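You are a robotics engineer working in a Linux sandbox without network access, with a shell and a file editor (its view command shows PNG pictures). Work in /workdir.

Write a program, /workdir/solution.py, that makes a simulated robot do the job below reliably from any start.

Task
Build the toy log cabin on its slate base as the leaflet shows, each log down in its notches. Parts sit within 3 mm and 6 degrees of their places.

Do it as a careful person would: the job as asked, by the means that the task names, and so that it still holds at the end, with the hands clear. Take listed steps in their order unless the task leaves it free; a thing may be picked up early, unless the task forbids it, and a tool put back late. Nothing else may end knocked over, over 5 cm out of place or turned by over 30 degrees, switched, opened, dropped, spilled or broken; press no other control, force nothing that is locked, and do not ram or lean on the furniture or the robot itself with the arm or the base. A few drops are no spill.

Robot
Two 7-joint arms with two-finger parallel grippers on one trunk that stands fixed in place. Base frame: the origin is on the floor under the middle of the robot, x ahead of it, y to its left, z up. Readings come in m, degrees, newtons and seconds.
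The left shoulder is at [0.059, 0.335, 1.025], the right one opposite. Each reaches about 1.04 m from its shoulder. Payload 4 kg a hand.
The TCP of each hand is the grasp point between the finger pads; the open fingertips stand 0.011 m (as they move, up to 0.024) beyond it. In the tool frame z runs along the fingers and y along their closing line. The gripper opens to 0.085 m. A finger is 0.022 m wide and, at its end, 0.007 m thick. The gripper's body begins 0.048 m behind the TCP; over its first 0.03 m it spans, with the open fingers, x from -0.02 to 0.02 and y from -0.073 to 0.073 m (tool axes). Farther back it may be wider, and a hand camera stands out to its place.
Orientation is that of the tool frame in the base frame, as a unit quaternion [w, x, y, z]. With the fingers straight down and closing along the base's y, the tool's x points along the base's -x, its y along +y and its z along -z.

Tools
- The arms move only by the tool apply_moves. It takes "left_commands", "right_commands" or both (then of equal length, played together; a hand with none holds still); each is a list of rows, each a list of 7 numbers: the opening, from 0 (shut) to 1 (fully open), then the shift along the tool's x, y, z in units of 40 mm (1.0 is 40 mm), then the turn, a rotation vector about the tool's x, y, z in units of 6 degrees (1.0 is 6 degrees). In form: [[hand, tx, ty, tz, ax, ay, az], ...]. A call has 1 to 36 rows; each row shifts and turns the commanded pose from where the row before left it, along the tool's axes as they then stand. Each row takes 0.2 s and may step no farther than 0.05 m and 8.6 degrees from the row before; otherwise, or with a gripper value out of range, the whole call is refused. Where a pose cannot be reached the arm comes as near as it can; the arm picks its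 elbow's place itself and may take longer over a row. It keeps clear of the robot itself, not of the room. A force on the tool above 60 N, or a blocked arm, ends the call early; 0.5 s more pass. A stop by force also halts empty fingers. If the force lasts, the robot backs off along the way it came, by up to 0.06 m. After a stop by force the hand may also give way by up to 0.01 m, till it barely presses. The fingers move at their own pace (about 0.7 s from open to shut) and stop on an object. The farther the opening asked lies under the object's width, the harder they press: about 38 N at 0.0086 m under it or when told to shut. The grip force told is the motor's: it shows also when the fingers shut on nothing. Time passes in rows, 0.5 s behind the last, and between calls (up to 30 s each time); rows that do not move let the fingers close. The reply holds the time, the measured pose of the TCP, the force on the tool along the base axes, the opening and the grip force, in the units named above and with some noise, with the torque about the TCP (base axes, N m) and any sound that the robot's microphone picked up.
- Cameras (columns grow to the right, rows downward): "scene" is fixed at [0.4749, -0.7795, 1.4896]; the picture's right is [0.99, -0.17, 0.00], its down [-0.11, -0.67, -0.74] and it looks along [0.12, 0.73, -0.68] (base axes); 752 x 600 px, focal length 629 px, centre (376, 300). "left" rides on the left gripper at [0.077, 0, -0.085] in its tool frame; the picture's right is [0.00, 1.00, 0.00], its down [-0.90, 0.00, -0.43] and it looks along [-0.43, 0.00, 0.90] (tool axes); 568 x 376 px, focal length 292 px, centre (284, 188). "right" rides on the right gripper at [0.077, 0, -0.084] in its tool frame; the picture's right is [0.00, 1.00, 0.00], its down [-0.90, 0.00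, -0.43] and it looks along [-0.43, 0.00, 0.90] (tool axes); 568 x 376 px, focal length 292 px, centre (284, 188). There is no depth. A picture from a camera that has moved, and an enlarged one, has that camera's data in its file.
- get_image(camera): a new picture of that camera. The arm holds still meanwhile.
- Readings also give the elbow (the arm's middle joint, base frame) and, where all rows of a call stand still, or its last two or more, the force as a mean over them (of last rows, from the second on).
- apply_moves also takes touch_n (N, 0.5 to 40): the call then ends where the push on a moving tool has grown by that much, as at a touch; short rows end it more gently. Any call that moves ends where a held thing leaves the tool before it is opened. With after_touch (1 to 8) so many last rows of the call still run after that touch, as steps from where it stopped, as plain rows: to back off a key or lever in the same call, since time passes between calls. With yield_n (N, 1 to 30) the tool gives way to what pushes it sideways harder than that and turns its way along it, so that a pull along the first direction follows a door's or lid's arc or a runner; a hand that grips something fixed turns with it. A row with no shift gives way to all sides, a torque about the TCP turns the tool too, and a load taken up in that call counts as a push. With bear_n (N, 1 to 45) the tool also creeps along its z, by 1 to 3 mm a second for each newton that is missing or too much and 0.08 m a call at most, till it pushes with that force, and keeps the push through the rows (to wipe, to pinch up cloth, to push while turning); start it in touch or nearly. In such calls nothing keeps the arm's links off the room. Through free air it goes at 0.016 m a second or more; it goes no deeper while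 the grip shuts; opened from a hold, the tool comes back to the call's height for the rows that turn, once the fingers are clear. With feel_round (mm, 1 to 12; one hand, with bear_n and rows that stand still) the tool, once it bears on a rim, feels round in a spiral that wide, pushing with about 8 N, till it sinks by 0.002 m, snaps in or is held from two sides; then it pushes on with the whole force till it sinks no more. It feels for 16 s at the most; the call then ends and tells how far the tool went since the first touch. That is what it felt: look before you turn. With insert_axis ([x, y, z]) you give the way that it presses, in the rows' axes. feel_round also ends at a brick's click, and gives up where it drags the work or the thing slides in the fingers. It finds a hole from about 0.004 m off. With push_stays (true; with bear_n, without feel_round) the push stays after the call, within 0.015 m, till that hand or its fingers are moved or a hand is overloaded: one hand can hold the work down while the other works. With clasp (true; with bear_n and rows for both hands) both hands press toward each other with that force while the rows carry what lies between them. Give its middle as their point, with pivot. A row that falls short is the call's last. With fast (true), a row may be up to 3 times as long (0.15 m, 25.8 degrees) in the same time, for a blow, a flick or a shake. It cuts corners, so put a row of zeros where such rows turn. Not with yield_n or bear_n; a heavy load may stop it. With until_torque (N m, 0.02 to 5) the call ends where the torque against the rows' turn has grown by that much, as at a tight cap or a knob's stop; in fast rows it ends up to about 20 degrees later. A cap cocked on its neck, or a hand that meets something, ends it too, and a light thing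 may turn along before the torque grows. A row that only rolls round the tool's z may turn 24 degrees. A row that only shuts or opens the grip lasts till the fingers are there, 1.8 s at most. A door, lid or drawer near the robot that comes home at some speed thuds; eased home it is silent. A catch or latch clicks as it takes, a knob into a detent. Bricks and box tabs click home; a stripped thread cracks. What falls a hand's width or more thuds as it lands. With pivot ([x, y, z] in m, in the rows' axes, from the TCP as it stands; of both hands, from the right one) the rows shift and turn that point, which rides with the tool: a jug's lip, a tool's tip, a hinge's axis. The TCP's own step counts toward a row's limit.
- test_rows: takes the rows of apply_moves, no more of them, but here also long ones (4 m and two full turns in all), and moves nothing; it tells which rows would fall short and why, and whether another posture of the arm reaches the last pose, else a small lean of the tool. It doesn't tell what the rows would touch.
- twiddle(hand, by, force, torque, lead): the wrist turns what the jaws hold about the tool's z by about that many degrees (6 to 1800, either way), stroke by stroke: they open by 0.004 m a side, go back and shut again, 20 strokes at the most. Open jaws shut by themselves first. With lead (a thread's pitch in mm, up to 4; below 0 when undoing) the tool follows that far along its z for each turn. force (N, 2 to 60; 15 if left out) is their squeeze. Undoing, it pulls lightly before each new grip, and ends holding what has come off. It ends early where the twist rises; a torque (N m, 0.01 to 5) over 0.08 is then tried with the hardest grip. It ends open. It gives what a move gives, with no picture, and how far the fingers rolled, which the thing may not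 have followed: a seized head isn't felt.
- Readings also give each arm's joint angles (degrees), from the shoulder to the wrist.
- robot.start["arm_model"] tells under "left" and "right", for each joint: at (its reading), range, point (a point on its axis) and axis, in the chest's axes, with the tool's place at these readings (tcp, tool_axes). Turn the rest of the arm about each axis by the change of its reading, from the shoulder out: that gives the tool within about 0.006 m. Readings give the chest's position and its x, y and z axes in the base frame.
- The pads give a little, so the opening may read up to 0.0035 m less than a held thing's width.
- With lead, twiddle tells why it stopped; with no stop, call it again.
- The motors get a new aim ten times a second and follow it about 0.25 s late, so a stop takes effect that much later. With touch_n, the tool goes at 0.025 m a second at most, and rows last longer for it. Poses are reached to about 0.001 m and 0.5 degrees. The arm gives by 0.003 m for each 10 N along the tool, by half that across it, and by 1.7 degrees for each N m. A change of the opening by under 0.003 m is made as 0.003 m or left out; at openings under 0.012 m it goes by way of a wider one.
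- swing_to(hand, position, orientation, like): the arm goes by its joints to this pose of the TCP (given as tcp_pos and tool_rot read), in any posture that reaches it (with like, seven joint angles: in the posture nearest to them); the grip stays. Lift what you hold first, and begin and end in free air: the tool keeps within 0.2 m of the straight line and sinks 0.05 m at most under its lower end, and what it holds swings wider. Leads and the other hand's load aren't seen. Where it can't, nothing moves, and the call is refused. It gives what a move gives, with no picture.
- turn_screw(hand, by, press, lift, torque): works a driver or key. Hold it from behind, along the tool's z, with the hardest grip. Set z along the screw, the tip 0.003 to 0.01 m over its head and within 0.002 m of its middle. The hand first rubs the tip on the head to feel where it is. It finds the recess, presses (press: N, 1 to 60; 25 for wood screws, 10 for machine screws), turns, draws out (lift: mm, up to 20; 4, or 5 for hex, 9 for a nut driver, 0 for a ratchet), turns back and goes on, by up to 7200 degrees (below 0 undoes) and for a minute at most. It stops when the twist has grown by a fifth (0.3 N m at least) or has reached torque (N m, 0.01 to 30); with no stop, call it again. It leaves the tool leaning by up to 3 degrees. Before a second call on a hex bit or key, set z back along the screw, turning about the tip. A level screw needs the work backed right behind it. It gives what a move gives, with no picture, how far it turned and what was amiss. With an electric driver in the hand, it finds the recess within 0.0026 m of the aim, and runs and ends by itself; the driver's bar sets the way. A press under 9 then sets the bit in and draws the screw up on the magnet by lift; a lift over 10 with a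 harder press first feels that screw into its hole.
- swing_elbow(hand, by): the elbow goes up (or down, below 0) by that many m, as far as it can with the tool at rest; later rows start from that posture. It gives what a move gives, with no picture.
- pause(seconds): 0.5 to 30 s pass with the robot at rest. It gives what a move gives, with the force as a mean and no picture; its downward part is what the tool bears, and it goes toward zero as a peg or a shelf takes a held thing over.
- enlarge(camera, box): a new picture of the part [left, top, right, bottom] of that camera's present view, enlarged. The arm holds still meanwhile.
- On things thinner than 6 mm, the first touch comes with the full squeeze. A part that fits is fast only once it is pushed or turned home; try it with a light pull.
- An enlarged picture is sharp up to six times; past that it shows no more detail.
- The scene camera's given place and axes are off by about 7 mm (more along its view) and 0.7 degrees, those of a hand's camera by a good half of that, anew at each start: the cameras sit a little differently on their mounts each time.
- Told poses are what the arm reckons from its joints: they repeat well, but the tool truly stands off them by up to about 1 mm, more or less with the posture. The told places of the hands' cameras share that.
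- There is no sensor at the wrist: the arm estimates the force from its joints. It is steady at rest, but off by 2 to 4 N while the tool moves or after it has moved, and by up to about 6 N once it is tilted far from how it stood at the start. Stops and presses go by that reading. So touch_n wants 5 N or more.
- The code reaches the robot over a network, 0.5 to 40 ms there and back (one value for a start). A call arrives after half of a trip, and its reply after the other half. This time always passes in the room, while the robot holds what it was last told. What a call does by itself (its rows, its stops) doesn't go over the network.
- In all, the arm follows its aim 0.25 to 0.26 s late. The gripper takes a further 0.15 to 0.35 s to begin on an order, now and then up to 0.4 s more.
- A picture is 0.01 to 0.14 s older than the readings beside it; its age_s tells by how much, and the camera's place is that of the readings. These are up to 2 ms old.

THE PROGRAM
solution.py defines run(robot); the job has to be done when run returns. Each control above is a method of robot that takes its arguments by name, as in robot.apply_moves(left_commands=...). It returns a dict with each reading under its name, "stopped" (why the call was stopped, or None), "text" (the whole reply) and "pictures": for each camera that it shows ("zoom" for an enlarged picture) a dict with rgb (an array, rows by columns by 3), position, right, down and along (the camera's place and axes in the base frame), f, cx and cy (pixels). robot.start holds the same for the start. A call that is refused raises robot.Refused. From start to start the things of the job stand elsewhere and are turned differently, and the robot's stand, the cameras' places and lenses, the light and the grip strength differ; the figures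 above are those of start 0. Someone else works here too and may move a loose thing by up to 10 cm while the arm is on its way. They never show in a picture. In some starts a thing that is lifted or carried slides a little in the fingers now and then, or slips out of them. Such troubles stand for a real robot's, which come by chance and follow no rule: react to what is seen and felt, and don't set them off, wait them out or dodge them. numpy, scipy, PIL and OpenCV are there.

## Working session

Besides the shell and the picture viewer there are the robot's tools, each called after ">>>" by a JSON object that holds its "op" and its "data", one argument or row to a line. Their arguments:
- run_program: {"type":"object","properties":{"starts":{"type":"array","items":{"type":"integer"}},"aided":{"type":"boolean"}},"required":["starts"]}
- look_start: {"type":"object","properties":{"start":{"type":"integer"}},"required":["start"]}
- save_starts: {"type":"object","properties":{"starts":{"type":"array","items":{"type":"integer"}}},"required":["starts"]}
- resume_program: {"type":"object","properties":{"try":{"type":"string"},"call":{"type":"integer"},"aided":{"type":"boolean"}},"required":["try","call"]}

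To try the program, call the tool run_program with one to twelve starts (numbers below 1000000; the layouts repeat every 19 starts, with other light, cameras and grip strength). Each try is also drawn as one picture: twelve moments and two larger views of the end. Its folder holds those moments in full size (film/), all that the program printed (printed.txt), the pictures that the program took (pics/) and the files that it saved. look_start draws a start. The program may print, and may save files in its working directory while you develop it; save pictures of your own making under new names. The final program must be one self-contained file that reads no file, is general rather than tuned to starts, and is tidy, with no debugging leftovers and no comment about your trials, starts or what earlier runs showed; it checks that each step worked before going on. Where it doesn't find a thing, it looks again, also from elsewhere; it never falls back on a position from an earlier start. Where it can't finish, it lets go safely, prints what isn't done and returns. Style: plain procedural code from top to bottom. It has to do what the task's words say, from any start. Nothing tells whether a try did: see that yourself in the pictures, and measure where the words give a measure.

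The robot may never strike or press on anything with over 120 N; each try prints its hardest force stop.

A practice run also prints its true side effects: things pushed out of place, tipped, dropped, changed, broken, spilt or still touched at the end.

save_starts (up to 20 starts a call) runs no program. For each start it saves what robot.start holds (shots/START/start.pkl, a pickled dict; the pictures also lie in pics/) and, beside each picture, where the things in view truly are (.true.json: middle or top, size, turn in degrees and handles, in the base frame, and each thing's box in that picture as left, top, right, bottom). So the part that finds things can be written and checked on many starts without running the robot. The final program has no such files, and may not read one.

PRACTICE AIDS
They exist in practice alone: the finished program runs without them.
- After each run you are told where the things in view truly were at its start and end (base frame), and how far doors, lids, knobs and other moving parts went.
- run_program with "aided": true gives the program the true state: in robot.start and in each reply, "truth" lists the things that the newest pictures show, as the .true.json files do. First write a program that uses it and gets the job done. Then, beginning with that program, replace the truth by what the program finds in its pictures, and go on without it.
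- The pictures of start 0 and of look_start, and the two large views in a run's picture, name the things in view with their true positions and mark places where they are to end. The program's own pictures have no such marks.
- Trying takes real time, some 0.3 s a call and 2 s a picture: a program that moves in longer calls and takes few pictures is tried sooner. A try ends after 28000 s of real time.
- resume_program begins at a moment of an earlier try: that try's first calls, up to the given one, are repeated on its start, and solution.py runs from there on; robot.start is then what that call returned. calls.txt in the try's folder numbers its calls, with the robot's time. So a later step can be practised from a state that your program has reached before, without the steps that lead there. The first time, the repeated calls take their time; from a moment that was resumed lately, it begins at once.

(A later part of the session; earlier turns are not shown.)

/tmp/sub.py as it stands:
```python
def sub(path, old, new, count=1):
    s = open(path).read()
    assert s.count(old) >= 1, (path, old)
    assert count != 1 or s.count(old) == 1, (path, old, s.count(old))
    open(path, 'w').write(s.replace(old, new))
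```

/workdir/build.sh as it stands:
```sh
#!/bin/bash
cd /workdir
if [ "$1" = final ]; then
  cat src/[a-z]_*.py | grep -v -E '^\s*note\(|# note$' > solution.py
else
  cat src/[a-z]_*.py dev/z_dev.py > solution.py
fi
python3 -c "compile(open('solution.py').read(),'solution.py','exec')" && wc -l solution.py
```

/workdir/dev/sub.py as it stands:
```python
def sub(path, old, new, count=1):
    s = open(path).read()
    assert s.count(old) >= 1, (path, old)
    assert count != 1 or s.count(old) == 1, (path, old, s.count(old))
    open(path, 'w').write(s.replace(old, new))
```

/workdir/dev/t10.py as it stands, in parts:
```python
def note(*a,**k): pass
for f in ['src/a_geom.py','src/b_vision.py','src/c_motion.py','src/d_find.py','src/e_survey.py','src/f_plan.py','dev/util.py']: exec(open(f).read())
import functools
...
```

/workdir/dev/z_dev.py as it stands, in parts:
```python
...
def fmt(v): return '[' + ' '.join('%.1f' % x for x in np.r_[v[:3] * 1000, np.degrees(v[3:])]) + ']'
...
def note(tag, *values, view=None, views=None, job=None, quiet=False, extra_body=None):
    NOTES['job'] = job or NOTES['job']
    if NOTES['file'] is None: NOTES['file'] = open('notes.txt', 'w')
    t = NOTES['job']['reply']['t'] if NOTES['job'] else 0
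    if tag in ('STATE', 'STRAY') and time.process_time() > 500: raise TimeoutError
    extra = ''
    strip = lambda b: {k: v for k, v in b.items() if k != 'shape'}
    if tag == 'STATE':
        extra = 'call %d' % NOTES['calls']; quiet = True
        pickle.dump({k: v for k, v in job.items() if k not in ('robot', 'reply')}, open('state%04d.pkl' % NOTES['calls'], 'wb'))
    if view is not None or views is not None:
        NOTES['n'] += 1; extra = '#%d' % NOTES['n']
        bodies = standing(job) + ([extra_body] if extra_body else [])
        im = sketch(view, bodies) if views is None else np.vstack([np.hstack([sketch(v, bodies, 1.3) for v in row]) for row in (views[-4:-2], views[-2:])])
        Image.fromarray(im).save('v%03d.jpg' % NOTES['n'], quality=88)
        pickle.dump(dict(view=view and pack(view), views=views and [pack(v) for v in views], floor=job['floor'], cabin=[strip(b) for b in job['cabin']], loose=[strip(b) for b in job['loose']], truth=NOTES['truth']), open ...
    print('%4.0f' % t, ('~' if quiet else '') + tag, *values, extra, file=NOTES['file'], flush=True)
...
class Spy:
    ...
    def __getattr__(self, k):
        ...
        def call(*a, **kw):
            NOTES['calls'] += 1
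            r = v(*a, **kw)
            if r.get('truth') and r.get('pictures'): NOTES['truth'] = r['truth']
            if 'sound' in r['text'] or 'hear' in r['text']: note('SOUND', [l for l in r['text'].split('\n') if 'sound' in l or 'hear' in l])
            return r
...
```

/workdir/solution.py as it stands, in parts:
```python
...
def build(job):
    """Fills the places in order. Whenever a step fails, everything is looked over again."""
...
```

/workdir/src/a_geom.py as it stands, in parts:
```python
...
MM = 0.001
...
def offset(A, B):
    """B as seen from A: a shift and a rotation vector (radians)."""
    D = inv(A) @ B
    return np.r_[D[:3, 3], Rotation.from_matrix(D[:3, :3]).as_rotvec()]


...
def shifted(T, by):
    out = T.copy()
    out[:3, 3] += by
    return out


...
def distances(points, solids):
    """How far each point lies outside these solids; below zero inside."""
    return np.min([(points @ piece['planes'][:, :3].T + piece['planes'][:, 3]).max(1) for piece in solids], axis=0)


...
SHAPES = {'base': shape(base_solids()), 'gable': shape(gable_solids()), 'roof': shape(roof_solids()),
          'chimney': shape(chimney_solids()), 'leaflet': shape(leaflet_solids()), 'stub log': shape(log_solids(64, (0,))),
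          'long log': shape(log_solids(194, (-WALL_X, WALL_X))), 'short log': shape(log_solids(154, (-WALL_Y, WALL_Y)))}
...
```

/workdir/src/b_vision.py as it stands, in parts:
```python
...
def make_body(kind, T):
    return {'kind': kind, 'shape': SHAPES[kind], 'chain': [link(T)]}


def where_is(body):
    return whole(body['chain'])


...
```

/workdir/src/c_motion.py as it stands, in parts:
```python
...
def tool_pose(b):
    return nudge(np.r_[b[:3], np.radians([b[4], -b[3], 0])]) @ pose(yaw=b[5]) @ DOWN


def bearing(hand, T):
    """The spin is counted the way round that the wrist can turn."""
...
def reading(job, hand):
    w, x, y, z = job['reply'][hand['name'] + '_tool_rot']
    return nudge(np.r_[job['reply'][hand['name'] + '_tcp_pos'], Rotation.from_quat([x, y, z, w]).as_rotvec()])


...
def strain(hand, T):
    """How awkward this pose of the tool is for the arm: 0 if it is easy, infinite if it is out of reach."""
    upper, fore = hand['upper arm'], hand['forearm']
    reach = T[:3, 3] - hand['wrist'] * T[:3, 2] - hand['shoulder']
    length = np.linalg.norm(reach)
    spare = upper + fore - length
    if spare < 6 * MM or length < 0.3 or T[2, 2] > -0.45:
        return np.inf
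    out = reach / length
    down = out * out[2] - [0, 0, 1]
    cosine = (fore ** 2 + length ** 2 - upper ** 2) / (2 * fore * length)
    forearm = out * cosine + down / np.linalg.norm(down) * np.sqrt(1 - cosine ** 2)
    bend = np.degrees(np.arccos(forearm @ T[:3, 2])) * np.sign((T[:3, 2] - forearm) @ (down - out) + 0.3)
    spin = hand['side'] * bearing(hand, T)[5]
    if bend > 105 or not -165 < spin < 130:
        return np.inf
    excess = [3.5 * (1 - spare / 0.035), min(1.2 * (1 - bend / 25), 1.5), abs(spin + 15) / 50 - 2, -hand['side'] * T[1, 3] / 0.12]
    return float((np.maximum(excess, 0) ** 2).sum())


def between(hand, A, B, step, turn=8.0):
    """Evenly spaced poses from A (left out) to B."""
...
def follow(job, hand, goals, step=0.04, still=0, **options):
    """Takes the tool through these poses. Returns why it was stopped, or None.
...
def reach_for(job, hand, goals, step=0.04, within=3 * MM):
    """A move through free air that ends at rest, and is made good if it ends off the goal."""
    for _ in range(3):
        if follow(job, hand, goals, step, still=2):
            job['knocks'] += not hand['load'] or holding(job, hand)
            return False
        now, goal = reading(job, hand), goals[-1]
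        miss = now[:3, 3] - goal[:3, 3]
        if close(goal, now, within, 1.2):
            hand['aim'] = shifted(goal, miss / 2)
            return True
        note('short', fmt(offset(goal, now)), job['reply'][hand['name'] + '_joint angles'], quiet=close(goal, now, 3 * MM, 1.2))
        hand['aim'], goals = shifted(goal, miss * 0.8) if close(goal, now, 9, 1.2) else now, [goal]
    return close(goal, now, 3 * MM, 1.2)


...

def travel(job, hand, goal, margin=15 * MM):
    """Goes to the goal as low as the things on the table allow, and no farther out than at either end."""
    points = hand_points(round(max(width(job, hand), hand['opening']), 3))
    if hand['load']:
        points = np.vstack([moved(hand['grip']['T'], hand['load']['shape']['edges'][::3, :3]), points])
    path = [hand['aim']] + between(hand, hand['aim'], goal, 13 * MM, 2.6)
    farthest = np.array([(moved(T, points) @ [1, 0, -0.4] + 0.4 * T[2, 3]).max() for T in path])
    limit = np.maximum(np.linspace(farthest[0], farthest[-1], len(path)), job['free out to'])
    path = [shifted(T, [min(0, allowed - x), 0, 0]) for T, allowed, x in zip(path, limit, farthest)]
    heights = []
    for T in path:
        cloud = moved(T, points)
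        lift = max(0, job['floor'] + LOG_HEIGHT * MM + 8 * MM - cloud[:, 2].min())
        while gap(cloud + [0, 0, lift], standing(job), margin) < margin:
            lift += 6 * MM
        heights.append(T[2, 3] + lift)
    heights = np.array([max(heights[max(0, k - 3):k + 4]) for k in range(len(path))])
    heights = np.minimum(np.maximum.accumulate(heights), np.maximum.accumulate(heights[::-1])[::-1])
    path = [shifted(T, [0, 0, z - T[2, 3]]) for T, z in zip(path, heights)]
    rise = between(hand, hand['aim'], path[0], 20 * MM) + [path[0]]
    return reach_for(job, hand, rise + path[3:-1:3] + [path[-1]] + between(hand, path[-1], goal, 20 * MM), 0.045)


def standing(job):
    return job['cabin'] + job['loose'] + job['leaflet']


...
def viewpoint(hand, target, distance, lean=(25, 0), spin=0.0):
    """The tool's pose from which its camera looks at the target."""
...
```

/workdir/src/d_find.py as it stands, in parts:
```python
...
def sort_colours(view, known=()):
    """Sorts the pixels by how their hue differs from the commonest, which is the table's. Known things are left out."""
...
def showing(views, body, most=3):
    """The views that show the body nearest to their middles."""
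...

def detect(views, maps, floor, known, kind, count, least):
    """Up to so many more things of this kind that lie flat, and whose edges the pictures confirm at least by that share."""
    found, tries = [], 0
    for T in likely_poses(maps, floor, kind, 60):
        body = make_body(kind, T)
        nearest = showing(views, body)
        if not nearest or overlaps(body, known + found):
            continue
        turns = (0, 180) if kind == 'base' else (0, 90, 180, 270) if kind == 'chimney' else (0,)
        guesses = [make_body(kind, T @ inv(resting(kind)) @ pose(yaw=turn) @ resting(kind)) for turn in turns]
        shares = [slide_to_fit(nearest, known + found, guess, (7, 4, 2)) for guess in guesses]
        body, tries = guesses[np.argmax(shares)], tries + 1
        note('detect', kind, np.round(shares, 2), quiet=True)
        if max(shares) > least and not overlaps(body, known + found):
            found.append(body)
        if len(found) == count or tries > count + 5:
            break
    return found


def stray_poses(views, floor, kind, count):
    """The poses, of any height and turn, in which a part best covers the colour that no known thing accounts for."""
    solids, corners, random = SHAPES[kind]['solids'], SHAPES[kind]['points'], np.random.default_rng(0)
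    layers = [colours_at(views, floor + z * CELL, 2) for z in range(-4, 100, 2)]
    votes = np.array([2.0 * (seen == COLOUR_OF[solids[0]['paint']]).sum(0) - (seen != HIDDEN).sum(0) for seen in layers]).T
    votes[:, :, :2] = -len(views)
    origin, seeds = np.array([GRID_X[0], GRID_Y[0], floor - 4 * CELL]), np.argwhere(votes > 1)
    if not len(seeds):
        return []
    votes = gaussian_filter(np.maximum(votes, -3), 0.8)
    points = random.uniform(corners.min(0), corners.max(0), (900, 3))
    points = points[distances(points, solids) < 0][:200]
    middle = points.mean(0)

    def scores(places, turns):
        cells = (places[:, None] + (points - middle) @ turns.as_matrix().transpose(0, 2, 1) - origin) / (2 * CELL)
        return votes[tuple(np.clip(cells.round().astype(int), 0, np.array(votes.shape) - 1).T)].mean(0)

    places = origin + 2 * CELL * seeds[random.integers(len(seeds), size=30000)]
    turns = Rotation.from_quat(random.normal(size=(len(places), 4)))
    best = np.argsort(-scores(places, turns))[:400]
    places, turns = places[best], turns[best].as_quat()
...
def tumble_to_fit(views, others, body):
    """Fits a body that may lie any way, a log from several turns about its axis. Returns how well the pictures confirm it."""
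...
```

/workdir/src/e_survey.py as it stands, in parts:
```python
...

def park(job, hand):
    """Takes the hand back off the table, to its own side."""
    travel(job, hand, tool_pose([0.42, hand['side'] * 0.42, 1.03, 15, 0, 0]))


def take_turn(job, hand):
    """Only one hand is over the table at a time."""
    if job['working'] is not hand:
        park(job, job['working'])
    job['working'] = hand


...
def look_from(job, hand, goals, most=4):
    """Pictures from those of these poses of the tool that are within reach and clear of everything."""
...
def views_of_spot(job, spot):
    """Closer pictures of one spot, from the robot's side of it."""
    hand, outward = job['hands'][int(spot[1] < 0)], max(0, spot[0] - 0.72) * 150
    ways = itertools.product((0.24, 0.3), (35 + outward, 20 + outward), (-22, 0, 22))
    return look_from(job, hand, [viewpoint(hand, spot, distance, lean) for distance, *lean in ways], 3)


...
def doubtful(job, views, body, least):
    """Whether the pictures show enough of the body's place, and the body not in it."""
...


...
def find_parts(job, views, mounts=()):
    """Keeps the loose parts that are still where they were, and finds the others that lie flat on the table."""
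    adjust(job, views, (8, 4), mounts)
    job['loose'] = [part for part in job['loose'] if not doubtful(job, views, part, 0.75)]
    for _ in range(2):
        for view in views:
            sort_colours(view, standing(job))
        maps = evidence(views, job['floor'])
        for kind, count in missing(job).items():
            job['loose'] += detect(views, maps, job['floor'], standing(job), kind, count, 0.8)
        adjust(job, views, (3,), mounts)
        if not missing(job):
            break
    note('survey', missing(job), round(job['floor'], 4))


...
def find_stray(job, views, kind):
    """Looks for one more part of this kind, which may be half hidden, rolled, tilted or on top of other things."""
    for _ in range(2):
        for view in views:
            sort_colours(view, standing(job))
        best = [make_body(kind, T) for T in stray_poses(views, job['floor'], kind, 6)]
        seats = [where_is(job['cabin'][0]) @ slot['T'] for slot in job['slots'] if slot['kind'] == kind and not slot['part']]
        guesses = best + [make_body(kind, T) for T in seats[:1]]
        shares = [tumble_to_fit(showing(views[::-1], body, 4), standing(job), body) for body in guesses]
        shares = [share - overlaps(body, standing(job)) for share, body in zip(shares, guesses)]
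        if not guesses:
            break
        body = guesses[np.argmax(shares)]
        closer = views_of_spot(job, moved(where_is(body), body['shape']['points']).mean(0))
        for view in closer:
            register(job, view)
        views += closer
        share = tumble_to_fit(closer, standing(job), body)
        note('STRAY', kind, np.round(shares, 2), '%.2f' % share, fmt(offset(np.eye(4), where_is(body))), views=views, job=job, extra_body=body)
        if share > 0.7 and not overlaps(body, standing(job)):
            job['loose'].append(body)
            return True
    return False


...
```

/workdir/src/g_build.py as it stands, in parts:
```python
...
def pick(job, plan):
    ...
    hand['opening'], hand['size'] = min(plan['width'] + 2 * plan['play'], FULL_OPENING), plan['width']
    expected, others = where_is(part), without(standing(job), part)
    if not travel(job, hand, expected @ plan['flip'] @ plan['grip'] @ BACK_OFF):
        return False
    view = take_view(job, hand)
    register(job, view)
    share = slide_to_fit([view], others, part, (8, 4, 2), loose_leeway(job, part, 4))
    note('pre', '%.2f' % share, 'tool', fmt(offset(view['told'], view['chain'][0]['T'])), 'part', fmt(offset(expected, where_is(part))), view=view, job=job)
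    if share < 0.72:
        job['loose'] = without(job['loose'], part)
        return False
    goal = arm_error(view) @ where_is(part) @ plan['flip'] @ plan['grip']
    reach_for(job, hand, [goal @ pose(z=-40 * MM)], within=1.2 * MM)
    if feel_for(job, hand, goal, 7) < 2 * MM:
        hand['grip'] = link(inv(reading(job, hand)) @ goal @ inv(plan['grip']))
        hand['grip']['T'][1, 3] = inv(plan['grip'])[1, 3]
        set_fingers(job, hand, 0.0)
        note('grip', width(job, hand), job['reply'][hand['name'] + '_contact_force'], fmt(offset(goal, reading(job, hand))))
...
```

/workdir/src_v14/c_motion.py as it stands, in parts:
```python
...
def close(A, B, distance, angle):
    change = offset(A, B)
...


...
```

```bash
cd /workdir && cat > dev/t29.py <<'EOF'
import sys,re,numpy as np,collections
np.set_printoptions(suppress=True,linewidth=200,precision=2)
D=collections.defaultdict(list)
for run in sys.argv[1:]:
    kind=None
    for l in open('runs/%s/notes.txt'%run):
        w=l.split()
        if len(w)<3: continue
        k=re.search(r'(long|short|stub|gable|chimney|roof|base)',l)
        if w[1]=='PLAN': kind=k.group(1)
        if w[1]=='~detect': D['detect',k.group(1)].append(max(map(float,re.search(r'\[(.*?)\]',l).group(1).split())))
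        if w[1] in('pre','seated','confirm'): D[w[1],kind].append(float(w[2]))
        if w[1]=='load': D['load',kind].append(float(w[3])); D['cabin',kind].append(float(w[4]))
for k in sorted(D):
    v=np.sort(D[k]); hi=v[v>=0.6]; print(*k,len(v),'low',v[v<0.6][-4:],'high',hi[:5],'med %.2f'%np.median(hi))
EOF
python3 dev/t29.py $(ls runs | grep -E '^0(19|20)')
```

```text
cabin chimney 17 low [] high [0.84 0.84 0.85 0.85 0.88] med 0.89
cabin gable 34 low [] high [0.86 0.87 0.88 0.89 0.9 ] med 0.93
cabin long 69 low [] high [0.85 0.86 0.87 0.88 0.9 ] med 0.94
cabin roof 68 low [] high [0.79 0.81 0.81 0.82 0.82] med 0.91
cabin short 68 low [] high [0.9  0.91 0.91 0.91 0.92] med 0.96
cabin stub 69 low [] high [0.86 0.89 0.9  0.9  0.9 ] med 0.95
confirm chimney 17 low [] high [0.86 0.86 0.87 0.9  0.91] med 0.96
confirm gable 34 low [] high [0.86 0.87 0.88 0.89 0.89] med 0.93
confirm long 69 low [] high [0.82 0.83 0.84 0.86 0.86] med 0.94
confirm roof 34 low [] high [0.81 0.83 0.85 0.88 0.89] med 0.94
confirm short 68 low [] high [0.78 0.8  0.84 0.85 0.85] med 0.92
confirm stub 69 low [] high [0.87 0.9  0.91 0.91 0.91] med 0.97
detect base 18 low [] high [0.82 0.88 0.88 0.89 0.9 ] med 0.92
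detect chimney 52 low [0.41 0.41 0.45 0.45] high [0.75 0.77 0.79 0.8  0.82] med 0.93
detect gable 36 low [] high [0.8  0.8  0.81 0.81 0.82] med 0.88
detect long 75 low [] high [0.91 0.91 0.91 0.91 0.91] med 0.95
detect roof 36 low [] high [0.85 0.89 0.9  0.9  0.9 ] med 0.93
detect short 72 low [] high [0.85 0.85 0.86 0.87 0.87] med 0.92
detect stub 75 low [] high [0.83 0.84 0.86 0.87 0.87] med 0.92
load chimney 17 low [] high [0.84 0.86 0.86 0.87 0.87] med 0.88
load gable 34 low [] high [0.86 0.92 0.92 0.92 0.93] med 0.95
load long 69 low [] high [0.81 0.81 0.81 0.82 0.83] med 0.93
load roof 68 low [] high [0.78 0.78 0.82 0.82 0.84] med 0.89
load short 68 low [] high [0.76 0.76 0.77 0.78 0.78] med 0.88
load stub 69 low [] high [0.79 0.81 0.81 0.81 0.81] med 0.86
pre chimney 18 low [] high [0.87 0.9  0.91 0.91 0.91] med 0.94
pre gable 34 low [] high [0.9  0.91 0.91 0.91 0.91] med 0.95
pre long 72 low [0.34] high [0.85 0.85 0.86 0.88 0.89] med 0.94
pre roof 34 low [] high [0.87 0.87 0.88 0.88 0.88] med 0.93
pre short 68 low [] high [0.81 0.83 0.83 0.84 0.84] med 0.89
pre stub 72 low [0.   0.01 0.04] high [0.88 0.88 0.88 0.89 0.89] med 0.96
seated chimney 17 low [] high [0.75 0.77 0.84 0.85 0.85] med 0.87
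seated gable 34 low [] high [0.84 0.91 0.93 0.93 0.93] med 0.95
seated long 69 low [] high [0.79 0.8  0.81 0.82 0.82] med 0.93
seated short 68 low [] high [0.73 0.77 0.79 0.8  0.8 ] med 0.89
seated stub 69 low [] high [0.73 0.74 0.77 0.77 0.77] med 0.86
```

```bash
cd /workdir && python3 - <<'EOF'
exec(open('dev/sub.py').read())
sub('src/d_find.py', '''def detect(views, maps, floor, known, kind, count, least):''', '''def telling_share(kind):
    """The share of its edges that shows a part for sure. A log must show more, for it looks much the same when rolled."""
    return 0.78 if 'log' in kind else 0.65


def detect(views, maps, floor, known, kind, count, least):''')
sub('src/e_survey.py', "doubtful(job, views, part, 0.75)]", "doubtful(job, views, part, telling_share(part['kind']) - 0.03)]")
sub('src/e_survey.py', "standing(job), kind, count, 0.8)", "standing(job), kind, count, telling_share(kind))")
sub('src/g_build.py', "    if share < 0.72:\n", "    if share < telling_share(part['kind']) - 0.05:\n")
sub('src/e_survey.py', "if share > 0.7 and not overlaps", "if share > telling_share(kind) - 0.05 and not overlaps")

sub('src/c_motion.py', '''def travel(job, hand, goal, margin=15 * MM):
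    """Goes to the goal as low as the things on the table allow, and no farther out than at either end."""
''', '''def parking(hand):
    return tool_pose([0.47, hand['side'] * 0.42, 1.03, 15, 0, 0])


def untwist(job, hand):
    """A wrist that has flipped over soon meets its stops, so the arm rises and swings back into its usual posture."""
    joints = job['reply'][hand['name'] + '_joint angles']
    if abs(joints[4]) < 100 or joints[5] > 0:
        return False
    note('UNTWIST', joints, bearing(hand, hand['aim']).round(2))
    (x, _, z), goal = hand['aim'][:3, 3], parking(hand)
    follow(job, hand, [shifted(hand['aim'], [0, 0, 0.05]), shifted(hand['aim'], [min(0, 0.62 - x), 0, max(0.05, 1.03 - z)])])
    job['reply'] = job['robot'].swing_to(hand=hand['name'], position=goal[:3, 3].tolist(), like=[0, 10, 0, 100, 0, 55, 20],
                                         orientation=np.roll(Rotation.from_matrix(goal[:3, :3]).as_quat(), 1).tolist())
    hand['aim'] = reading(job, hand)
    return True


def low_route(job, hand, goal, margin=15 * MM):
    """A way to the goal that keeps as low as the things on the table allow, and no farther out than at either end."""
''')
sub('src/c_motion.py', '''    return reach_for(job, hand, rise + path[3:-1:3] + [path[-1]] + between(hand, path[-1], goal, 20 * MM), 0.045)
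''', '''    return rise + path[3:-1:3] + [path[-1]] + between(hand, path[-1], goal, 20 * MM)


def travel(job, hand, goal):
    """Takes the hand to the goal over the things on the table, and tells whether it got there."""
    arrived = reach_for(job, hand, low_route(job, hand, goal), 0.045)
    if untwist(job, hand):
        return reach_for(job, hand, low_route(job, hand, goal), 0.045)
    return arrived
''')
sub('src/c_motion.py', '''        hand['aim'], goals = shifted(goal, miss * 0.8) if close(goal, now, 9, 1.2) else now, [goal]
    return close''', '''        hand['aim'], goals = shifted(goal, miss * 0.8) if close(goal, now, 15 * MM, 1.2) else now, [goal]
        if not close(goal, now, 15 * MM, 4):
            break
    return close''')
s = open('src/e_survey.py').read()
a, b = s.index('def park('), s.index('def take_turn(')
open('src/e_survey.py', 'w').write(s[:a] + s[b:])
sub('src/e_survey.py', "        park(job, job['working'])", "        travel(job, job['working'], parking(job['working']))")
sub('src/g_build.py', "    park(job, hand)\n", "    travel(job, hand, parking(hand))\n")
sub('src/e_survey.py', '''    return look_from(job, hand, [viewpoint(hand, spot, distance, lean) for distance, *lean in ways], 3)
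''', '''    goals = [viewpoint(hand, spot, distance, lean) for distance, *lean in ways]
    return look_from(job, hand, sorted(goals, key=lambda goal: max(strain(hand, goal), 0.3)), 3)
''')
sub('dev/z_dev.py', "            if r.get('truth')", "            for h in ('left', 'right'):\n                j = r.get(h + '_joint angles')\n                if j and h + '_commands' in kw and (abs(j[4]) > 75 or abs(j[6]) > 160): note('wrist', h, j, quiet=True)\n            if r.get('truth')")
sub('dev/brief.sh', "'STRAY',", "'STRAY','UNTWIST','SKIP',")
EOF
./build.sh; cat dev/load.py; cat > dev/t30.py <<'EOF'
exec(open('dev/load.py').read())
from collections import Counter
job=pickle.load(open('runs/020_start33/state0069.pkl','rb'))
hand=job['hands'][1]
for spot in ([0.55,-0.42,0.76],[0.75,-0.6,0.76],[0.85,-0.4,0.76],[0.7,0,0.8],[0.85,-0.01,0.76],[0.53,-0.1,0.75]):
    outward=max(0,spot[0]-0.72)*150
    print(spot,[(d,round(a),b,round(strain(hand,viewpoint(hand,spot,d,(a,b))),1)) for d,a,b in itertools.product((0.24,),(35+outward,20+outward),(-22,0,22))])
for s in (-0.04,0,0.04): print([round(strain(hand,viewpoint(hand,[x+s,-(y+s),1.1],0)),1) for x,y in ((0.58,0.12),(0.77,0.12),(0.77,0.38),(0.58,0.38))])
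EOF
python3 dev/t30.py
```

```text
1608 solution.py
def note(*a,**k): pass
import glob
for f in sorted(glob.glob('src/[a-z]_*.py'))+['dev/util.py']: exec(open(f).read())
np.set_printoptions(suppress=True,linewidth=200)
def load_view(path):
    d=pickle.load(open(path,'rb'));v=d['view'];v['rgb']=v['rgb'].astype(np.float32);r,g,b=v['rgb'].transpose(2,0,1)
    v['tones']=np.dstack([(r+g+b)/3,r-g,(r+g)/2-b]).astype(np.float32)
    for b in d['cabin']+d['loose']: b['shape']=SHAPES[b['kind']]
    return v,d
[0.55, -0.42, 0.76] [(0.24, 35, -22, inf), (0.24, 35, 0, inf), (0.24, 35, 22, 0.0), (0.24, 20, -22, 0.0), (0.24, 20, 0, 0.0), (0.24, 20, 22, 0.0)]
[0.75, -0.6, 0.76] [(0.24, 40, -22, 0.3), (0.24, 40, 0, 0.0), (0.24, 40, 22, 0.0), (0.24, 25, -22, 0.0), (0.24, 25, 0, 0.0), (0.24, 25, 22, 0.0)]
[0.85, -0.4, 0.76] [(0.24, 54, -22, 2.2), (0.24, 54, 0, 2.2), (0.24, 54, 22, 2.2), (0.24, 40, -22, 0.0), (0.24, 40, 0, 0.5), (0.24, 40, 22, 0.0)]
[0.7, 0, 0.8] [(0.24, 35, -22, 0.2), (0.24, 35, 0, 0.0), (0.24, 35, 22, 0.8), (0.24, 20, -22, inf), (0.24, 20, 0, 0.0), (0.24, 20, 22, 0.0)]
[0.85, -0.01, 0.76] [(0.24, 54, -22, 0.1), (0.24, 54, 0, 0.0), (0.24, 54, 22, 2.2), (0.24, 40, -22, 5.7), (0.24, 40, 0, 0.0), (0.24, 40, 22, 0.6)]
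[0.53, -0.1, 0.75] [(0.24, 35, -22, 0.0), (0.24, 35, 0, 0.0), (0.24, 35, 22, inf), (0.24, 20, -22, 0.0), (0.24, 20, 0, 0.0), (0.24, 20, 22, 0.1)]
[0.0, 0.0, 0.0, 0.0]
[0.0, 0.0, 0.0, 0.0]
[0.0, 0.0, 0.0, 0.0]
```

```bash
cd /workdir && python3 - <<'EOF'
exec(open('dev/sub.py').read())
sub('src/d_find.py', '''    points = random.uniform(corners.min(0), corners.max(0), (900, 3))
    points = points[distances(points, solids) < 0][:200]
    middle = points.mean(0)
''', '''    points = random.uniform(corners.min(0) - 16 * MM, corners.max(0) + 16 * MM, (9000, 3))
    apart = distances(points, solids)
    inside, around = points[apart < 0][:160], points[(apart > 9 * MM) & (apart < 16 * MM)][:80]
    points, weights, middle = np.vstack([inside, around]), np.repeat([1 / 160, -0.5 / 80], [160, 80]), inside.mean(0)
''')
sub('src/d_find.py', "np.array(votes.shape) - 1).T)].mean(0)", "np.array(votes.shape) - 1).T)].T @ weights")
sub('src/d_find.py', "covers the colour that no known thing accounts for.", "covers a patch of colour that no known thing accounts for.")
sub('src/c_motion.py', "    excess = [3.5 * (1 - spare / 0.035), min(1.2 * (1 - bend / 25), 1.5), abs(spin + 15) / 50 - 2, -hand['side'] * T[1, 3] / 0.12]",
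 "    excess = [3.5 * (1 - spare / 0.035), (0.38 - length) / 0.04, min(1.2 * (1 - bend / 25), 1.5), abs(spin + 15) / 50 - 2,\n              -hand['side'] * T[1, 3] / 0.12]")
EOF
./build.sh; cat > dev/t31.py <<'EOF'
# t31.py pkl kind [nviews]: stray search on recorded views
exec(open('dev/load.py').read())
import sys,time
d=pickle.load(open(sys.argv[1],'rb')); kind=sys.argv[2]
views=d['views'][:int(sys.argv[3])] if len(sys.argv)>3 else d['views']
for v in views:
    v['rgb']=v['rgb'].astype(np.float32);r,g,b=v['rgb'].transpose(2,0,1); v['tones']=np.dstack([(r+g+b)/3,r-g,(r+g)/2-b]).astype(np.float32)
known=d['cabin']+d['loose']+d.get('leaflet',[])
for b in known: b['shape']=SHAPES[b['kind']]
for v in views: sort_colours(v,known)
t=time.time()
for T in stray_poses(views,d['floor'],kind,6):
    body=make_body(kind,T); sh=tumble_to_fit(showing(views[::-1],body,4),known,body)
    print(fmt(offset(np.eye(4),T)),'%.2f'%sh,fmt(offset(np.eye(4),where_is(body))))
print(time.time()-t, [(t['centre'],t['yaw'],t['tilt']) for t in d['truth'] or [] if t['name'].startswith(kind)])
EOF
sed -i "s/loose=\[strip(b) for b in job\['loose'\]\],/loose=[strip(b) for b in job['loose']], leaflet=[strip(b) for b in job['leaflet']],/" dev/z_dev.py; python3 dev/t31.py runs/020_start33/v001.pkl chimney 12
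```

```text
1610 solution.py
[943.65 -27.53 776.23 -31.81 118.54 99.77] 0.44 [944.74 -30.07 762.68 -44.01 103.06 91.72]
[943.31 -24.75 773.25 -51.20 99.83 90.22] 0.44 [935.15 -30.22 771.83 -44.15 104.23 86.77]
[944.37 -24.05 771.66 -18.03 125.37 111.17] 0.27 [938.52 -23.94 779.09 -16.88 125.96 94.03]
[945.72 -28.76 772.35 -10.71 -132.40 -114.61] 0.24 [957.39 -28.98 767.01 -4.55 -130.69 -115.28]
[938.58 -28.93 769.84 -60.51 84.97 76.47] 0.31 [948.59 -28.67 772.34 -67.30 81.97 76.15]
[943.74 -23.36 771.00 -81.77 58.58 59.41] 0.22 [935.36 -22.90 782.91 -90.69 59.45 36.40]
4.5582966804504395 []
```

```bash
cd /workdir && sed "s/d.get('leaflet',\[\])/[make_body('leaflet',pose(0.937,-0.097,0.74,2))]/" dev/t31.py > /tmp/t31.py && python3 /tmp/t31.py runs/020_start33/v001.pkl chimney 12
```

```text
[723.47 764.18 758.24 69.15 72.56 -86.91] 0.04 [724.10 766.76 761.34 65.60 70.33 -85.95]
[530.18 -422.89 740.05 -6.02 2.55 -1.99] 0.70 [532.27 -420.70 742.96 -2.77 -0.07 3.86]
[770.00 736.21 763.14 97.48 56.53 -104.26] 0.00 [768.71 735.03 761.69 101.26 55.26 -105.06]
[659.22 649.93 761.92 -57.84 78.23 -54.84] 0.50 [659.17 649.07 761.73 -43.85 83.11 -41.88]
[718.46 633.35 761.90 -93.20 -7.09 21.81] 0.11 [717.99 637.26 764.33 -88.22 2.57 19.88]
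[528.18 -424.03 741.72 -9.25 1.67 -77.76] 0.58 [529.65 -421.90 737.63 -7.00 -0.93 -89.06]
4.445307731628418 []
```

```bash
cd /workdir && python3 - <<'EOF'
exec(open('dev/sub.py').read())
sub('src/d_find.py', "    votes = gaussian_filter(np.maximum(votes, -3), 0.8)\n", "    votes = gaussian_filter(np.maximum(votes, -3), 0.8)\n    votes[[0, -1]] = votes[:, [0, -1]] = 0\n")
EOF
cat > dev/x_drop.py <<'EOF'
_travel = travel
DROPS = {'rng': None, 'n': 0, 'last': None}
def travel(job, hand, goal):
    if DROPS['rng'] is None: DROPS['rng'] = np.random.default_rng(SEED + int(np.asarray(job['robot'].start['pictures']['left']['rgb'], int).sum()))
    rng = DROPS['rng']
    near = hand['load'] and np.linalg.norm((goal - hand['aim'])[:2, 3]) < 0.1
    if not hand['load'] or near or DROPS['n'] >= MOST or DROPS['last'] is hand['load'] or rng.random() > CHANCE.get(hand['load']['kind'], CHANCE['log']):
        DROPS['last'] = hand['load']
        return _travel(job, hand, goal)
    route = low_route(job, hand, goal); k = int(rng.integers(2, len(route) + 1)); DROPS['n'] += 1
    path = [hand['aim']]
    for g in route[:k + 2]: path += between(hand, path[-1], g, 0.045)
    path += path[-1:] * 4
    ch = np.array([offset(A, B) for A, B in zip(path, path[1:])])[:36]
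    rows = np.c_[np.zeros(len(ch)), ch[:, :3] / 0.04, np.degrees(ch[:, 3:]) / 6]
    rows[max(1, len(rows) - 7):, 0] = min(1, (hand['size'] + 0.012) / 0.085)
    job['reply'] = job['robot'].apply_moves(**{hand['name'] + '_commands': rows.tolist()}); hand['aim'] = path[len(rows)]
    note('LOST test', hand['load']['kind'], k, len(route), bearing(hand, hand['aim']).round(2))
    follow(job, hand, [shifted(hand['aim'], [0, 0, 0.03])]) if False else None
    hand['opening'] = min(0.085, hand['size'] + 0.012); job['reply'] = job['robot'].pause(seconds=0.5)
    return False
EOF
cat > dev/drop.sh <<'EOF'
#!/bin/bash
# drop.sh seed most chances
cd /workdir; ./build.sh; (echo "SEED, MOST, CHANCE = $1, $2, $3"; cat dev/x_drop.py) >> solution.py
EOF
chmod +x dev/drop.sh; dev/drop.sh 1 4 "{'log':0.35,'gable':0,'roof':0,'chimney':0}"
```

```text
1611 solution.py
```

>>> {"op": "run_program", "data": {
  "starts": [33,1,3,4,6,9],
  "aided": true
}}

```text
start 33: the program ran to its end; ended at 707 s after 309 calls; force stops 0; side effects: none; picture: runs/021_start33/film.png
truly, at the start (base frame, m): slate base middle [0.703, 0.057, 0.754], turned -89.0 degrees; long log middle [0.808, 0.428, 0.752], turned -17.0 degrees; stub log middle [0.538, 0.2, 0.752], turned -91.0 degrees; stub log middle [0.532, 0.103, 0.752], turned -98.0 degrees; short log middle [0.534, 0.365, 0.752], turned -85.0 degrees; short log middle [0.589, 0.32, 0.752], turned -88.0 degrees; long log middle [0.779, 0.35, 0.752], turned -4.0 degrees; stub log middle [0.557, 0.001, 0.752], turned -102.0 degrees; stub log middle [0.573, -0.085, 0.752], turned -98.0 degrees; short log middle [0.537, -0.259, 0.752], turned -81.0 degrees; short log middle [0.617, -0.287, 0.752], turned -72.0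 degrees; long log middle [0.749, 0.286, 0.752], turned -9.0 degrees; long log middle [0.765, 0.224, 0.752], turned -1.0 degrees; gable middle [0.702, -0.131, 0.768], turned 17.0 degrees; gable middle [0.761, -0.204, 0.768], turned -5.0 degrees; chimney middle [0.532, -0.419, 0.811], turned 4.0 degrees
truly, at the end (base frame, m): slate base middle [0.703, 0.057, 0.754], turned -89.0 degrees; long log middle [0.808, 0.428, 0.752], turned -17.0 degrees; stub log middle [0.657, 0.137, 0.768], turned -89.0 degrees; short log middle [0.53, 0.365, 0.752], turned -88.0 degrees; short log middle [0.6, 0.478, 0.752], turned -179.0 degrees; long log middle [0.772, 0.359, 0.752], turned -10.0 degrees; stub log middle [0.659, 0.007, 0.768], turned -90.0 degrees; stub log middle [0.573, -0.085, 0.752], turned -98.0 degrees; short log middle [0.668, 0.14, 0.787], turned 1.0 degrees; short log middle [0.704, 0.091, 0.78], turned 23.0 degrees; long log middle [0.749, 0.286, 0.752], turned -9.0 degrees; long log middle [0.749, 0.073, 0.768], turned -89.0 degrees; gable middle [0.702, -0.131, 0.768], turned 17.0 degrees; gable middle [0.761, -0.204, 0.768], turned -5.0 degrees; chimney middle [0.532, -0.419, 0.811], turned 4.0 degrees; roof panel middle [0.715, -0.375, 0.748], turned -88.0 degrees
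Not built in: lower left short log, lower right short log, upper back long log, upper left stub log, upper right stub log, upper left short log, upper right short log, top back long log, top front long log, left gable, right gable, stone chimney, back roof, front roof

start 1: the program ran to its end; ended at 1000 s after 519 calls; force stops 0; side effects: none; picture: runs/021_start1/film.png
truly, at the start (base frame, m): slate base middle [0.718, 0.01, 0.754], turned -99.0 degrees; long log middle [0.775, 0.437, 0.752], turned -19.0 degrees; stub log middle [0.554, 0.183, 0.752], turned -94.0 degrees; stub log middle [0.561, 0.077, 0.752], turned -110.0 degrees; short log middle [0.541, 0.363, 0.752], turned -95.0 degrees; short log middle [0.607, 0.339, 0.752], turned -87.0 degrees; long log middle [0.838, 0.351, 0.752], turned -1.0 degrees; stub log middle [0.54, -0.02, 0.752], turned -86.0 degrees; stub log middle [0.529, -0.151, 0.752], turned -97.0 degrees; short log middle [0.536, -0.307, 0.752], turned -89.0 degrees; short log middle [0.599, -0.246, 0.752], turned -90.0 degrees; long log middle [0.75, 0.298, 0.752], turned -5.0 degrees; long log middle [0.754, 0.246, 0.752], turned 0.0 degrees; gable middle [0.737, -0.171, 0.768], turned -5.0 degrees; gable middle [0.727, -0.232, 0.768], turned 0.0 degrees; chimney middle [0.612, -0.394, 0.811], turned -17.0 degrees
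truly, at the end (base frame, m): slate base middle [0.718, 0.01, 0.754], turned -99.0 degrees; long log middle [0.765, 0.018, 0.816], turned -98.0 degrees; stub log middle [0.686, 0.095, 0.792], turned -98.0 degrees; stub log middle [0.686, 0.095, 0.768], turned -98.0 degrees; short log middle [0.731, 0.088, 0.804], turned -8.0 degrees; short log middle [0.731, 0.089, 0.78], turned -8.0 degrees; long log middle [0.676, 0.031, 0.816], turned -98.0 degrees; short log middle [0.711, -0.04, 0.804], turned -9.0 degrees; short log middle [0.711, -0.039, 0.78], turned -9.0 degrees; long log middle [0.765, 0.017, 0.792], turned -99.0 degrees; long log middle [0.765, 0.018, 0.768], turned 82.0 degrees; gable middle [0.73, 0.089, 0.844], turned -9.0 degrees; gable middle [0.711, -0.04, 0.844], turned -9.0 degrees; chimney middle [0.705, -0.076, 0.827], turned -97.0 degrees; roof panel middle [0.681, 0.03, 0.861], turned -99.0 degrees; roof panel middle [0.76, 0.019, 0.861], turned -99.0 degrees
The cabin is built, and all parts were seen in their places.

start 3: the program ran to its end; ended at 1029 s after 517 calls; force stops 0; side effects: none; picture: runs/021_start3/film.png
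truly, at the start (base frame, m): slate base middle [0.704, 0.043, 0.754], turned -84.0 degrees; long log middle [0.746, 0.441, 0.752], turned 11.0 degrees; stub log middle [0.592, 0.239, 0.752], turned -109.0 degrees; stub log middle [0.548, 0.066, 0.752], turned -84.0 degrees; short log middle [0.522, 0.322, 0.752], turned -92.0 degrees; short log middle [0.595, 0.375, 0.752], turned -89.0 degrees; long log middle [0.827, 0.351, 0.752], turned -4.0 degrees; stub log middle [0.534, -0.018, 0.752], turned -96.0 degrees; stub log middle [0.552, -0.104, 0.752], turned -86.0 degrees; short log middle [0.555, -0.308, 0.752], turned -79.0 degrees; short log middle [0.626, -0.259, 0.752], turned -86.0 degrees; long log middle [0.783, 0.282, 0.752], turned -3.0 degrees; long log middle [0.743, 0.217, 0.752], turned 0.0 degrees; gable middle [0.8, -0.145, 0.768], turned -2.0 degrees; gable middle [0.814, -0.212, 0.768], turned -13.0 degrees; chimney middle [0.606, -0.454, 0.811], turned 31.0 degrees
truly, at the end (base frame, m): slate base middle [0.704, 0.043, 0.754], turned -84.0 degrees; long log middle [0.658, 0.053, 0.816], turned -83.0 degrees; stub log middle [0.65, 0.118, 0.768], turned -84.0 degrees; stub log middle [0.65, 0.117, 0.792], turned -83.0 degrees; short log middle [0.71, -0.006, 0.804], turned -174.0 degrees; short log middle [0.695, 0.122, 0.804], turned -174.0 degrees; long log middle [0.747, 0.063, 0.816], turned -83.0 degrees; stub log middle [0.665, -0.011, 0.792], turned -84.0 degrees; stub log middle [0.665, -0.011, 0.768], turned -84.0 degrees; short log middle [0.71, -0.006, 0.78], turned 6.0 degrees; short log middle [0.695, 0.123, 0.78], turned 7.0 degrees; long log middle [0.747, 0.063, 0.792], turned -83.0 degrees; long log middle [0.747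, 0.063, 0.768], turned -84.0 degrees; gable middle [0.695, 0.123, 0.844], turned 6.0 degrees; gable middle [0.709, -0.006, 0.844], turned 6.0 degrees; chimney middle [0.714, -0.044, 0.827], turned -84.0 degrees
The cabin is built, and all parts were seen in their places.

start 4: the program ran to its end; ended at 633 s after 317 calls; force stops 0; side effects: none; picture: runs/021_start4/film.png
truly, at the start (base frame, m): slate base middle [0.703, 0.054, 0.754], turned -95.0 degrees; long log middle [0.849, 0.444, 0.752], turned 12.0 degrees; stub log middle [0.543, 0.164, 0.752], turned -79.0 degrees; stub log middle [0.537, 0.075, 0.752], turned -66.0 degrees; short log middle [0.528, 0.342, 0.752], turned -91.0 degrees; short log middle [0.589, 0.316, 0.752], turned -97.0 degrees; long log middle [0.743, 0.339, 0.752], turned 1.0 degrees; stub log middle [0.528, -0.038, 0.752], turned -81.0 degrees; stub log middle [0.557, -0.123, 0.752], turned -106.0 degrees; short log middle [0.564, -0.288, 0.752], turned -92.0 degrees; short log middle [0.615, -0.265, 0.752], turned -91.0 degrees; long log middle [0.774, 0.281, 0.752], turned 1.0 degrees; long log middle [0.769, 0.228, 0.752], turned 2.0 degrees; gable middle [0.728, -0.155, 0.768], turned 1.0 degrees; gable middle [0.753, -0.226, 0.768], turned -2.0 degrees; chimney middle [0.595, -0.423, 0.811], turned -3.0 degrees
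truly, at the end (base frame, m): slate base middle [0.702, 0.055, 0.754], turned -94.0 degrees; long log middle [0.849, 0.444, 0.752], turned 12.0 degrees; stub log middle [0.538, 0.076, 0.752], turned -66.0 degrees; stub log middle [0.125, 0.181, 0.059], turned -31.0 degrees; short log middle [0.528, 0.342, 0.752], turned -91.0 degrees; short log middle [0.589, 0.316, 0.752], turned -97.0 degrees; long log middle [0.743, 0.339, 0.752], turned 1.0 degrees; stub log middle [0.528, -0.038, 0.752], turned -81.0 degrees; stub log middle [0.557, -0.123, 0.752], turned -106.0 degrees; short log middle [0.564, -0.288, 0.752], turned -92.0 degrees; short log middle [0.615, -0.265, 0.752], turned -91.0 degrees; long log middle [0.774, 0.281, 0.752], turned 1.0 degrees; long log middle [0.748, 0.067, 0.768], turned -94.0 degrees; gable middle [0.728, -0.155, 0.768], turned 1.0 degrees; gable middle [0.753, -0.226, 0.768], turned -2.0 degrees; chimney middle [0.595, -0.423, 0.811], turned -3.0 degrees
Not built in: lower left stub log, lower right stub log, lower left short log, lower right short log, upper back long log, upper left stub log, upper right stub log, upper left short log, upper right short log, top back long log, top front long log, left gable, right gable, stone chimney, back roof, front roof

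start 6: the program ran to its end; ended at 1198 s after 634 calls; force stops 0; side effects: none; picture: runs/021_start6/film.png
truly, at the start (base frame, m): slate base middle [0.717, 0.035, 0.754], turned -101.0 degrees; long log middle [0.734, 0.455, 0.752], turned -4.0 degrees; stub log middle [0.559, 0.196, 0.752], turned -76.0 degrees; stub log middle [0.539, 0.069, 0.752], turned -86.0 degrees; short log middle [0.557, 0.338, 0.752], turned -87.0 degrees; short log middle [0.629, 0.311, 0.752], turned -84.0 degrees; long log middle [0.807, 0.339, 0.752], turned -2.0 degrees; stub log middle [0.551, -0.018, 0.752], turned -66.0 degrees; stub log middle [0.551, -0.118, 0.752], turned -82.0 degrees; short log middle [0.55, -0.258, 0.752], turned -79.0 degrees; short log middle [0.615, -0.265, 0.752], turned -91.0 degrees; long log middle [0.785, 0.281, 0.752], turned -2.0 degrees; long log middle [0.78, 0.227, 0.752], turned -3.0 degrees; gable middle [0.717, -0.154, 0.768], turned 3.0 degrees; gable middle [0.754, -0.202, 0.768], turned 1.0 degrees; chimney middle [0.576, -0.39, 0.811], turned 4.0 degrees
truly, at the end (base frame, m): slate base middle [0.717, 0.035, 0.754], turned -101.0 degrees; long log middle [0.676, 0.059, 0.816], turned -101.0 degrees; stub log middle [0.663, -0.005, 0.768], turned -102.0 degrees; short log middle [0.733, 0.113, 0.78], turned -11.0 degrees; short log middle [0.732, 0.114, 0.804], turned -11.0 degrees; long log middle [0.764, 0.042, 0.816], turned -101.0 degrees; stub log middle [0.664, -0.005, 0.792], turned -102.0 degrees; short log middle [0.708, -0.014, 0.78], turned -11.0 degrees; short log middle [0.708, -0.014, 0.804], turned -11.0 degrees; long log middle [0.765, 0.041, 0.792], turned -101.0 degrees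; long log middle [0.764, 0.041, 0.768], turned -101.0 degrees; gable middle [0.733, 0.114, 0.844], turned -10.0 degrees; gable middle [0.706, -0.013, 0.844], turned -11.0 degrees; chimney middle [0.7, -0.05, 0.827], turned -101.0 degrees; roof panel middle [0.758, 0.042, 0.861], turned -102.0 degrees; roof panel middle [0.681, 0.058, 0.861], turned -102.0 degrees
The cabin is built, and all parts were seen in their places.

start 9: the program ran to its end; ended at 590 s after 279 calls; force stops 0; side effects: none; picture: runs/021_start9/film.png
truly, at the start (base frame, m): slate base middle [0.703, 0.011, 0.754], turned -94.0 degrees; long log middle [0.798, 0.438, 0.752], turned -14.0 degrees; stub log middle [0.529, 0.17, 0.752], turned -92.0 degrees; stub log middle [0.551, 0.06, 0.752], turned -92.0 degrees; short log middle [0.54, 0.314, 0.752], turned -95.0 degrees; short log middle [0.609, 0.263, 0.752], turned -90.0 degrees; long log middle [0.747, 0.362, 0.752], turned -3.0 degrees; stub log middle [0.553, -0.035, 0.752], turned -92.0 degrees; stub log middle [0.562, -0.119, 0.752], turned -91.0 degrees; short log middle [0.535, -0.256, 0.752], turned -96.0 degrees; short log middle [0.616, -0.262, 0.752], turned -82.0 degrees; long log middle [0.785, 0.296, 0.752], turned 5.0 degrees; long log middle [0.759, 0.2, 0.752], turned -5.0 degrees; gable middle [0.753, -0.163, 0.768], turned -2.0 degrees; gable middle [0.737, -0.222, 0.768], turned -4.0 degrees; chimney middle [0.607, -0.409, 0.811], turned 22.0 degrees
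truly, at the end (base frame, m): slate base middle [0.703, 0.011, 0.754], turned -94.0 degrees; long log middle [0.798, 0.438, 0.752], turned -14.0 degrees; stub log middle [0.529, 0.17, 0.752], turned -92.0 degrees; stub log middle [0.551, 0.06, 0.752], turned -92.0 degrees; short log middle [0.54, 0.314, 0.752], turned -95.0 degrees; short log middle [0.609, 0.263, 0.752], turned -90.0 degrees; long log middle [0.75, 0.362, 0.752], turned -3.0 degrees; stub log middle [0.553, -0.035, 0.752], turned -92.0 degrees; stub log middle [0.562, -0.119, 0.752], turned -91.0 degrees; short log middle [0.535, -0.256, 0.752], turned -96.0 degrees; short log middle [0.616, -0.262, 0.752], turned -82.0 degrees; long log middle [0.786, 0.297, 0.752], turned 5.0 degrees; long log middle [0.673, 0.268, 0.765], turned -89.0 degrees; gable middle [0.753, -0.163, 0.768], turned -2.0 degrees; gable middle [0.737, -0.222, 0.768], turned -4.0 degrees; chimney middle [0.607, -0.409, 0.811], turned 22.0 degrees
Not built in: lower back long log, lower left stub log, lower right stub log, lower left short log, lower right short log, upper back long log, upper left stub log, upper right stub log, upper left short log, upper right short log, top back long log, top front long log, left gable, right gable, stone chimney, back roof, front roof
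```

```bash
cd /workdir && ls && ls src dev && wc -l src/*.py && df -h . | tail -1 && ls runs | tail -30
```

```text
build.sh
dev
pics
runs
shots
solution.py
src
src_v14
src_v16
start0
dev:
brief.sh
drop.sh
l0.png
l00.png
l01.png
l02.png
l03.png
l04.png
l05.png
l06.png
l07.png
l08.png
l09.png
l1.png
l10.png
l11.png
l2.png
l3.png
l4.png
l5.png
lib0.py
lib1.py
load.py
m.png
m2.png
m3.png
mkexp.py
mont.py
resume.py
sub.py
t1.py
t10.py
t11.py
t2.py
t20.py
t21.py
t22.py
t23.py
t24.py
t25.py
t26.py
t27.py
t28.py
t29.py
t3.py
t30.py
t31.py
t4.py
t5.py
t6.py
t7.py
t8.py
t9.py
util.py
x1.py
x2.py
x3.py
x4.py
x_chim.py
x_drop.py
x_stage.py
x_told.py
z_dev.py

src:
a_geom.py
b_vision.py
c_motion.py
d_find.py
e_survey.py
f_plan.py
g_build.py
  214 src/a_geom.py
  208 src/b_vision.py
  211 src/c_motion.py
  211 src/d_find.py
  262 src/e_survey.py
  152 src/f_plan.py
  282 src/g_build.py
 1540 total
/dev/vda        252G  7.2G   74G   9% /
016_start5
016_start7
016_start8
017_start2
018_start2
018_start5
019_start10
019_start12
019_start15
019_start2
019_start5
019_start7
020_start19
020_start20
020_start22
020_start23
020_start25
020_start27
020_start28
020_start30
020_start32
020_start33
020_start36
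020_start37
021_start1
021_start3
021_start33
021_start4
021_start6
021_start9
```

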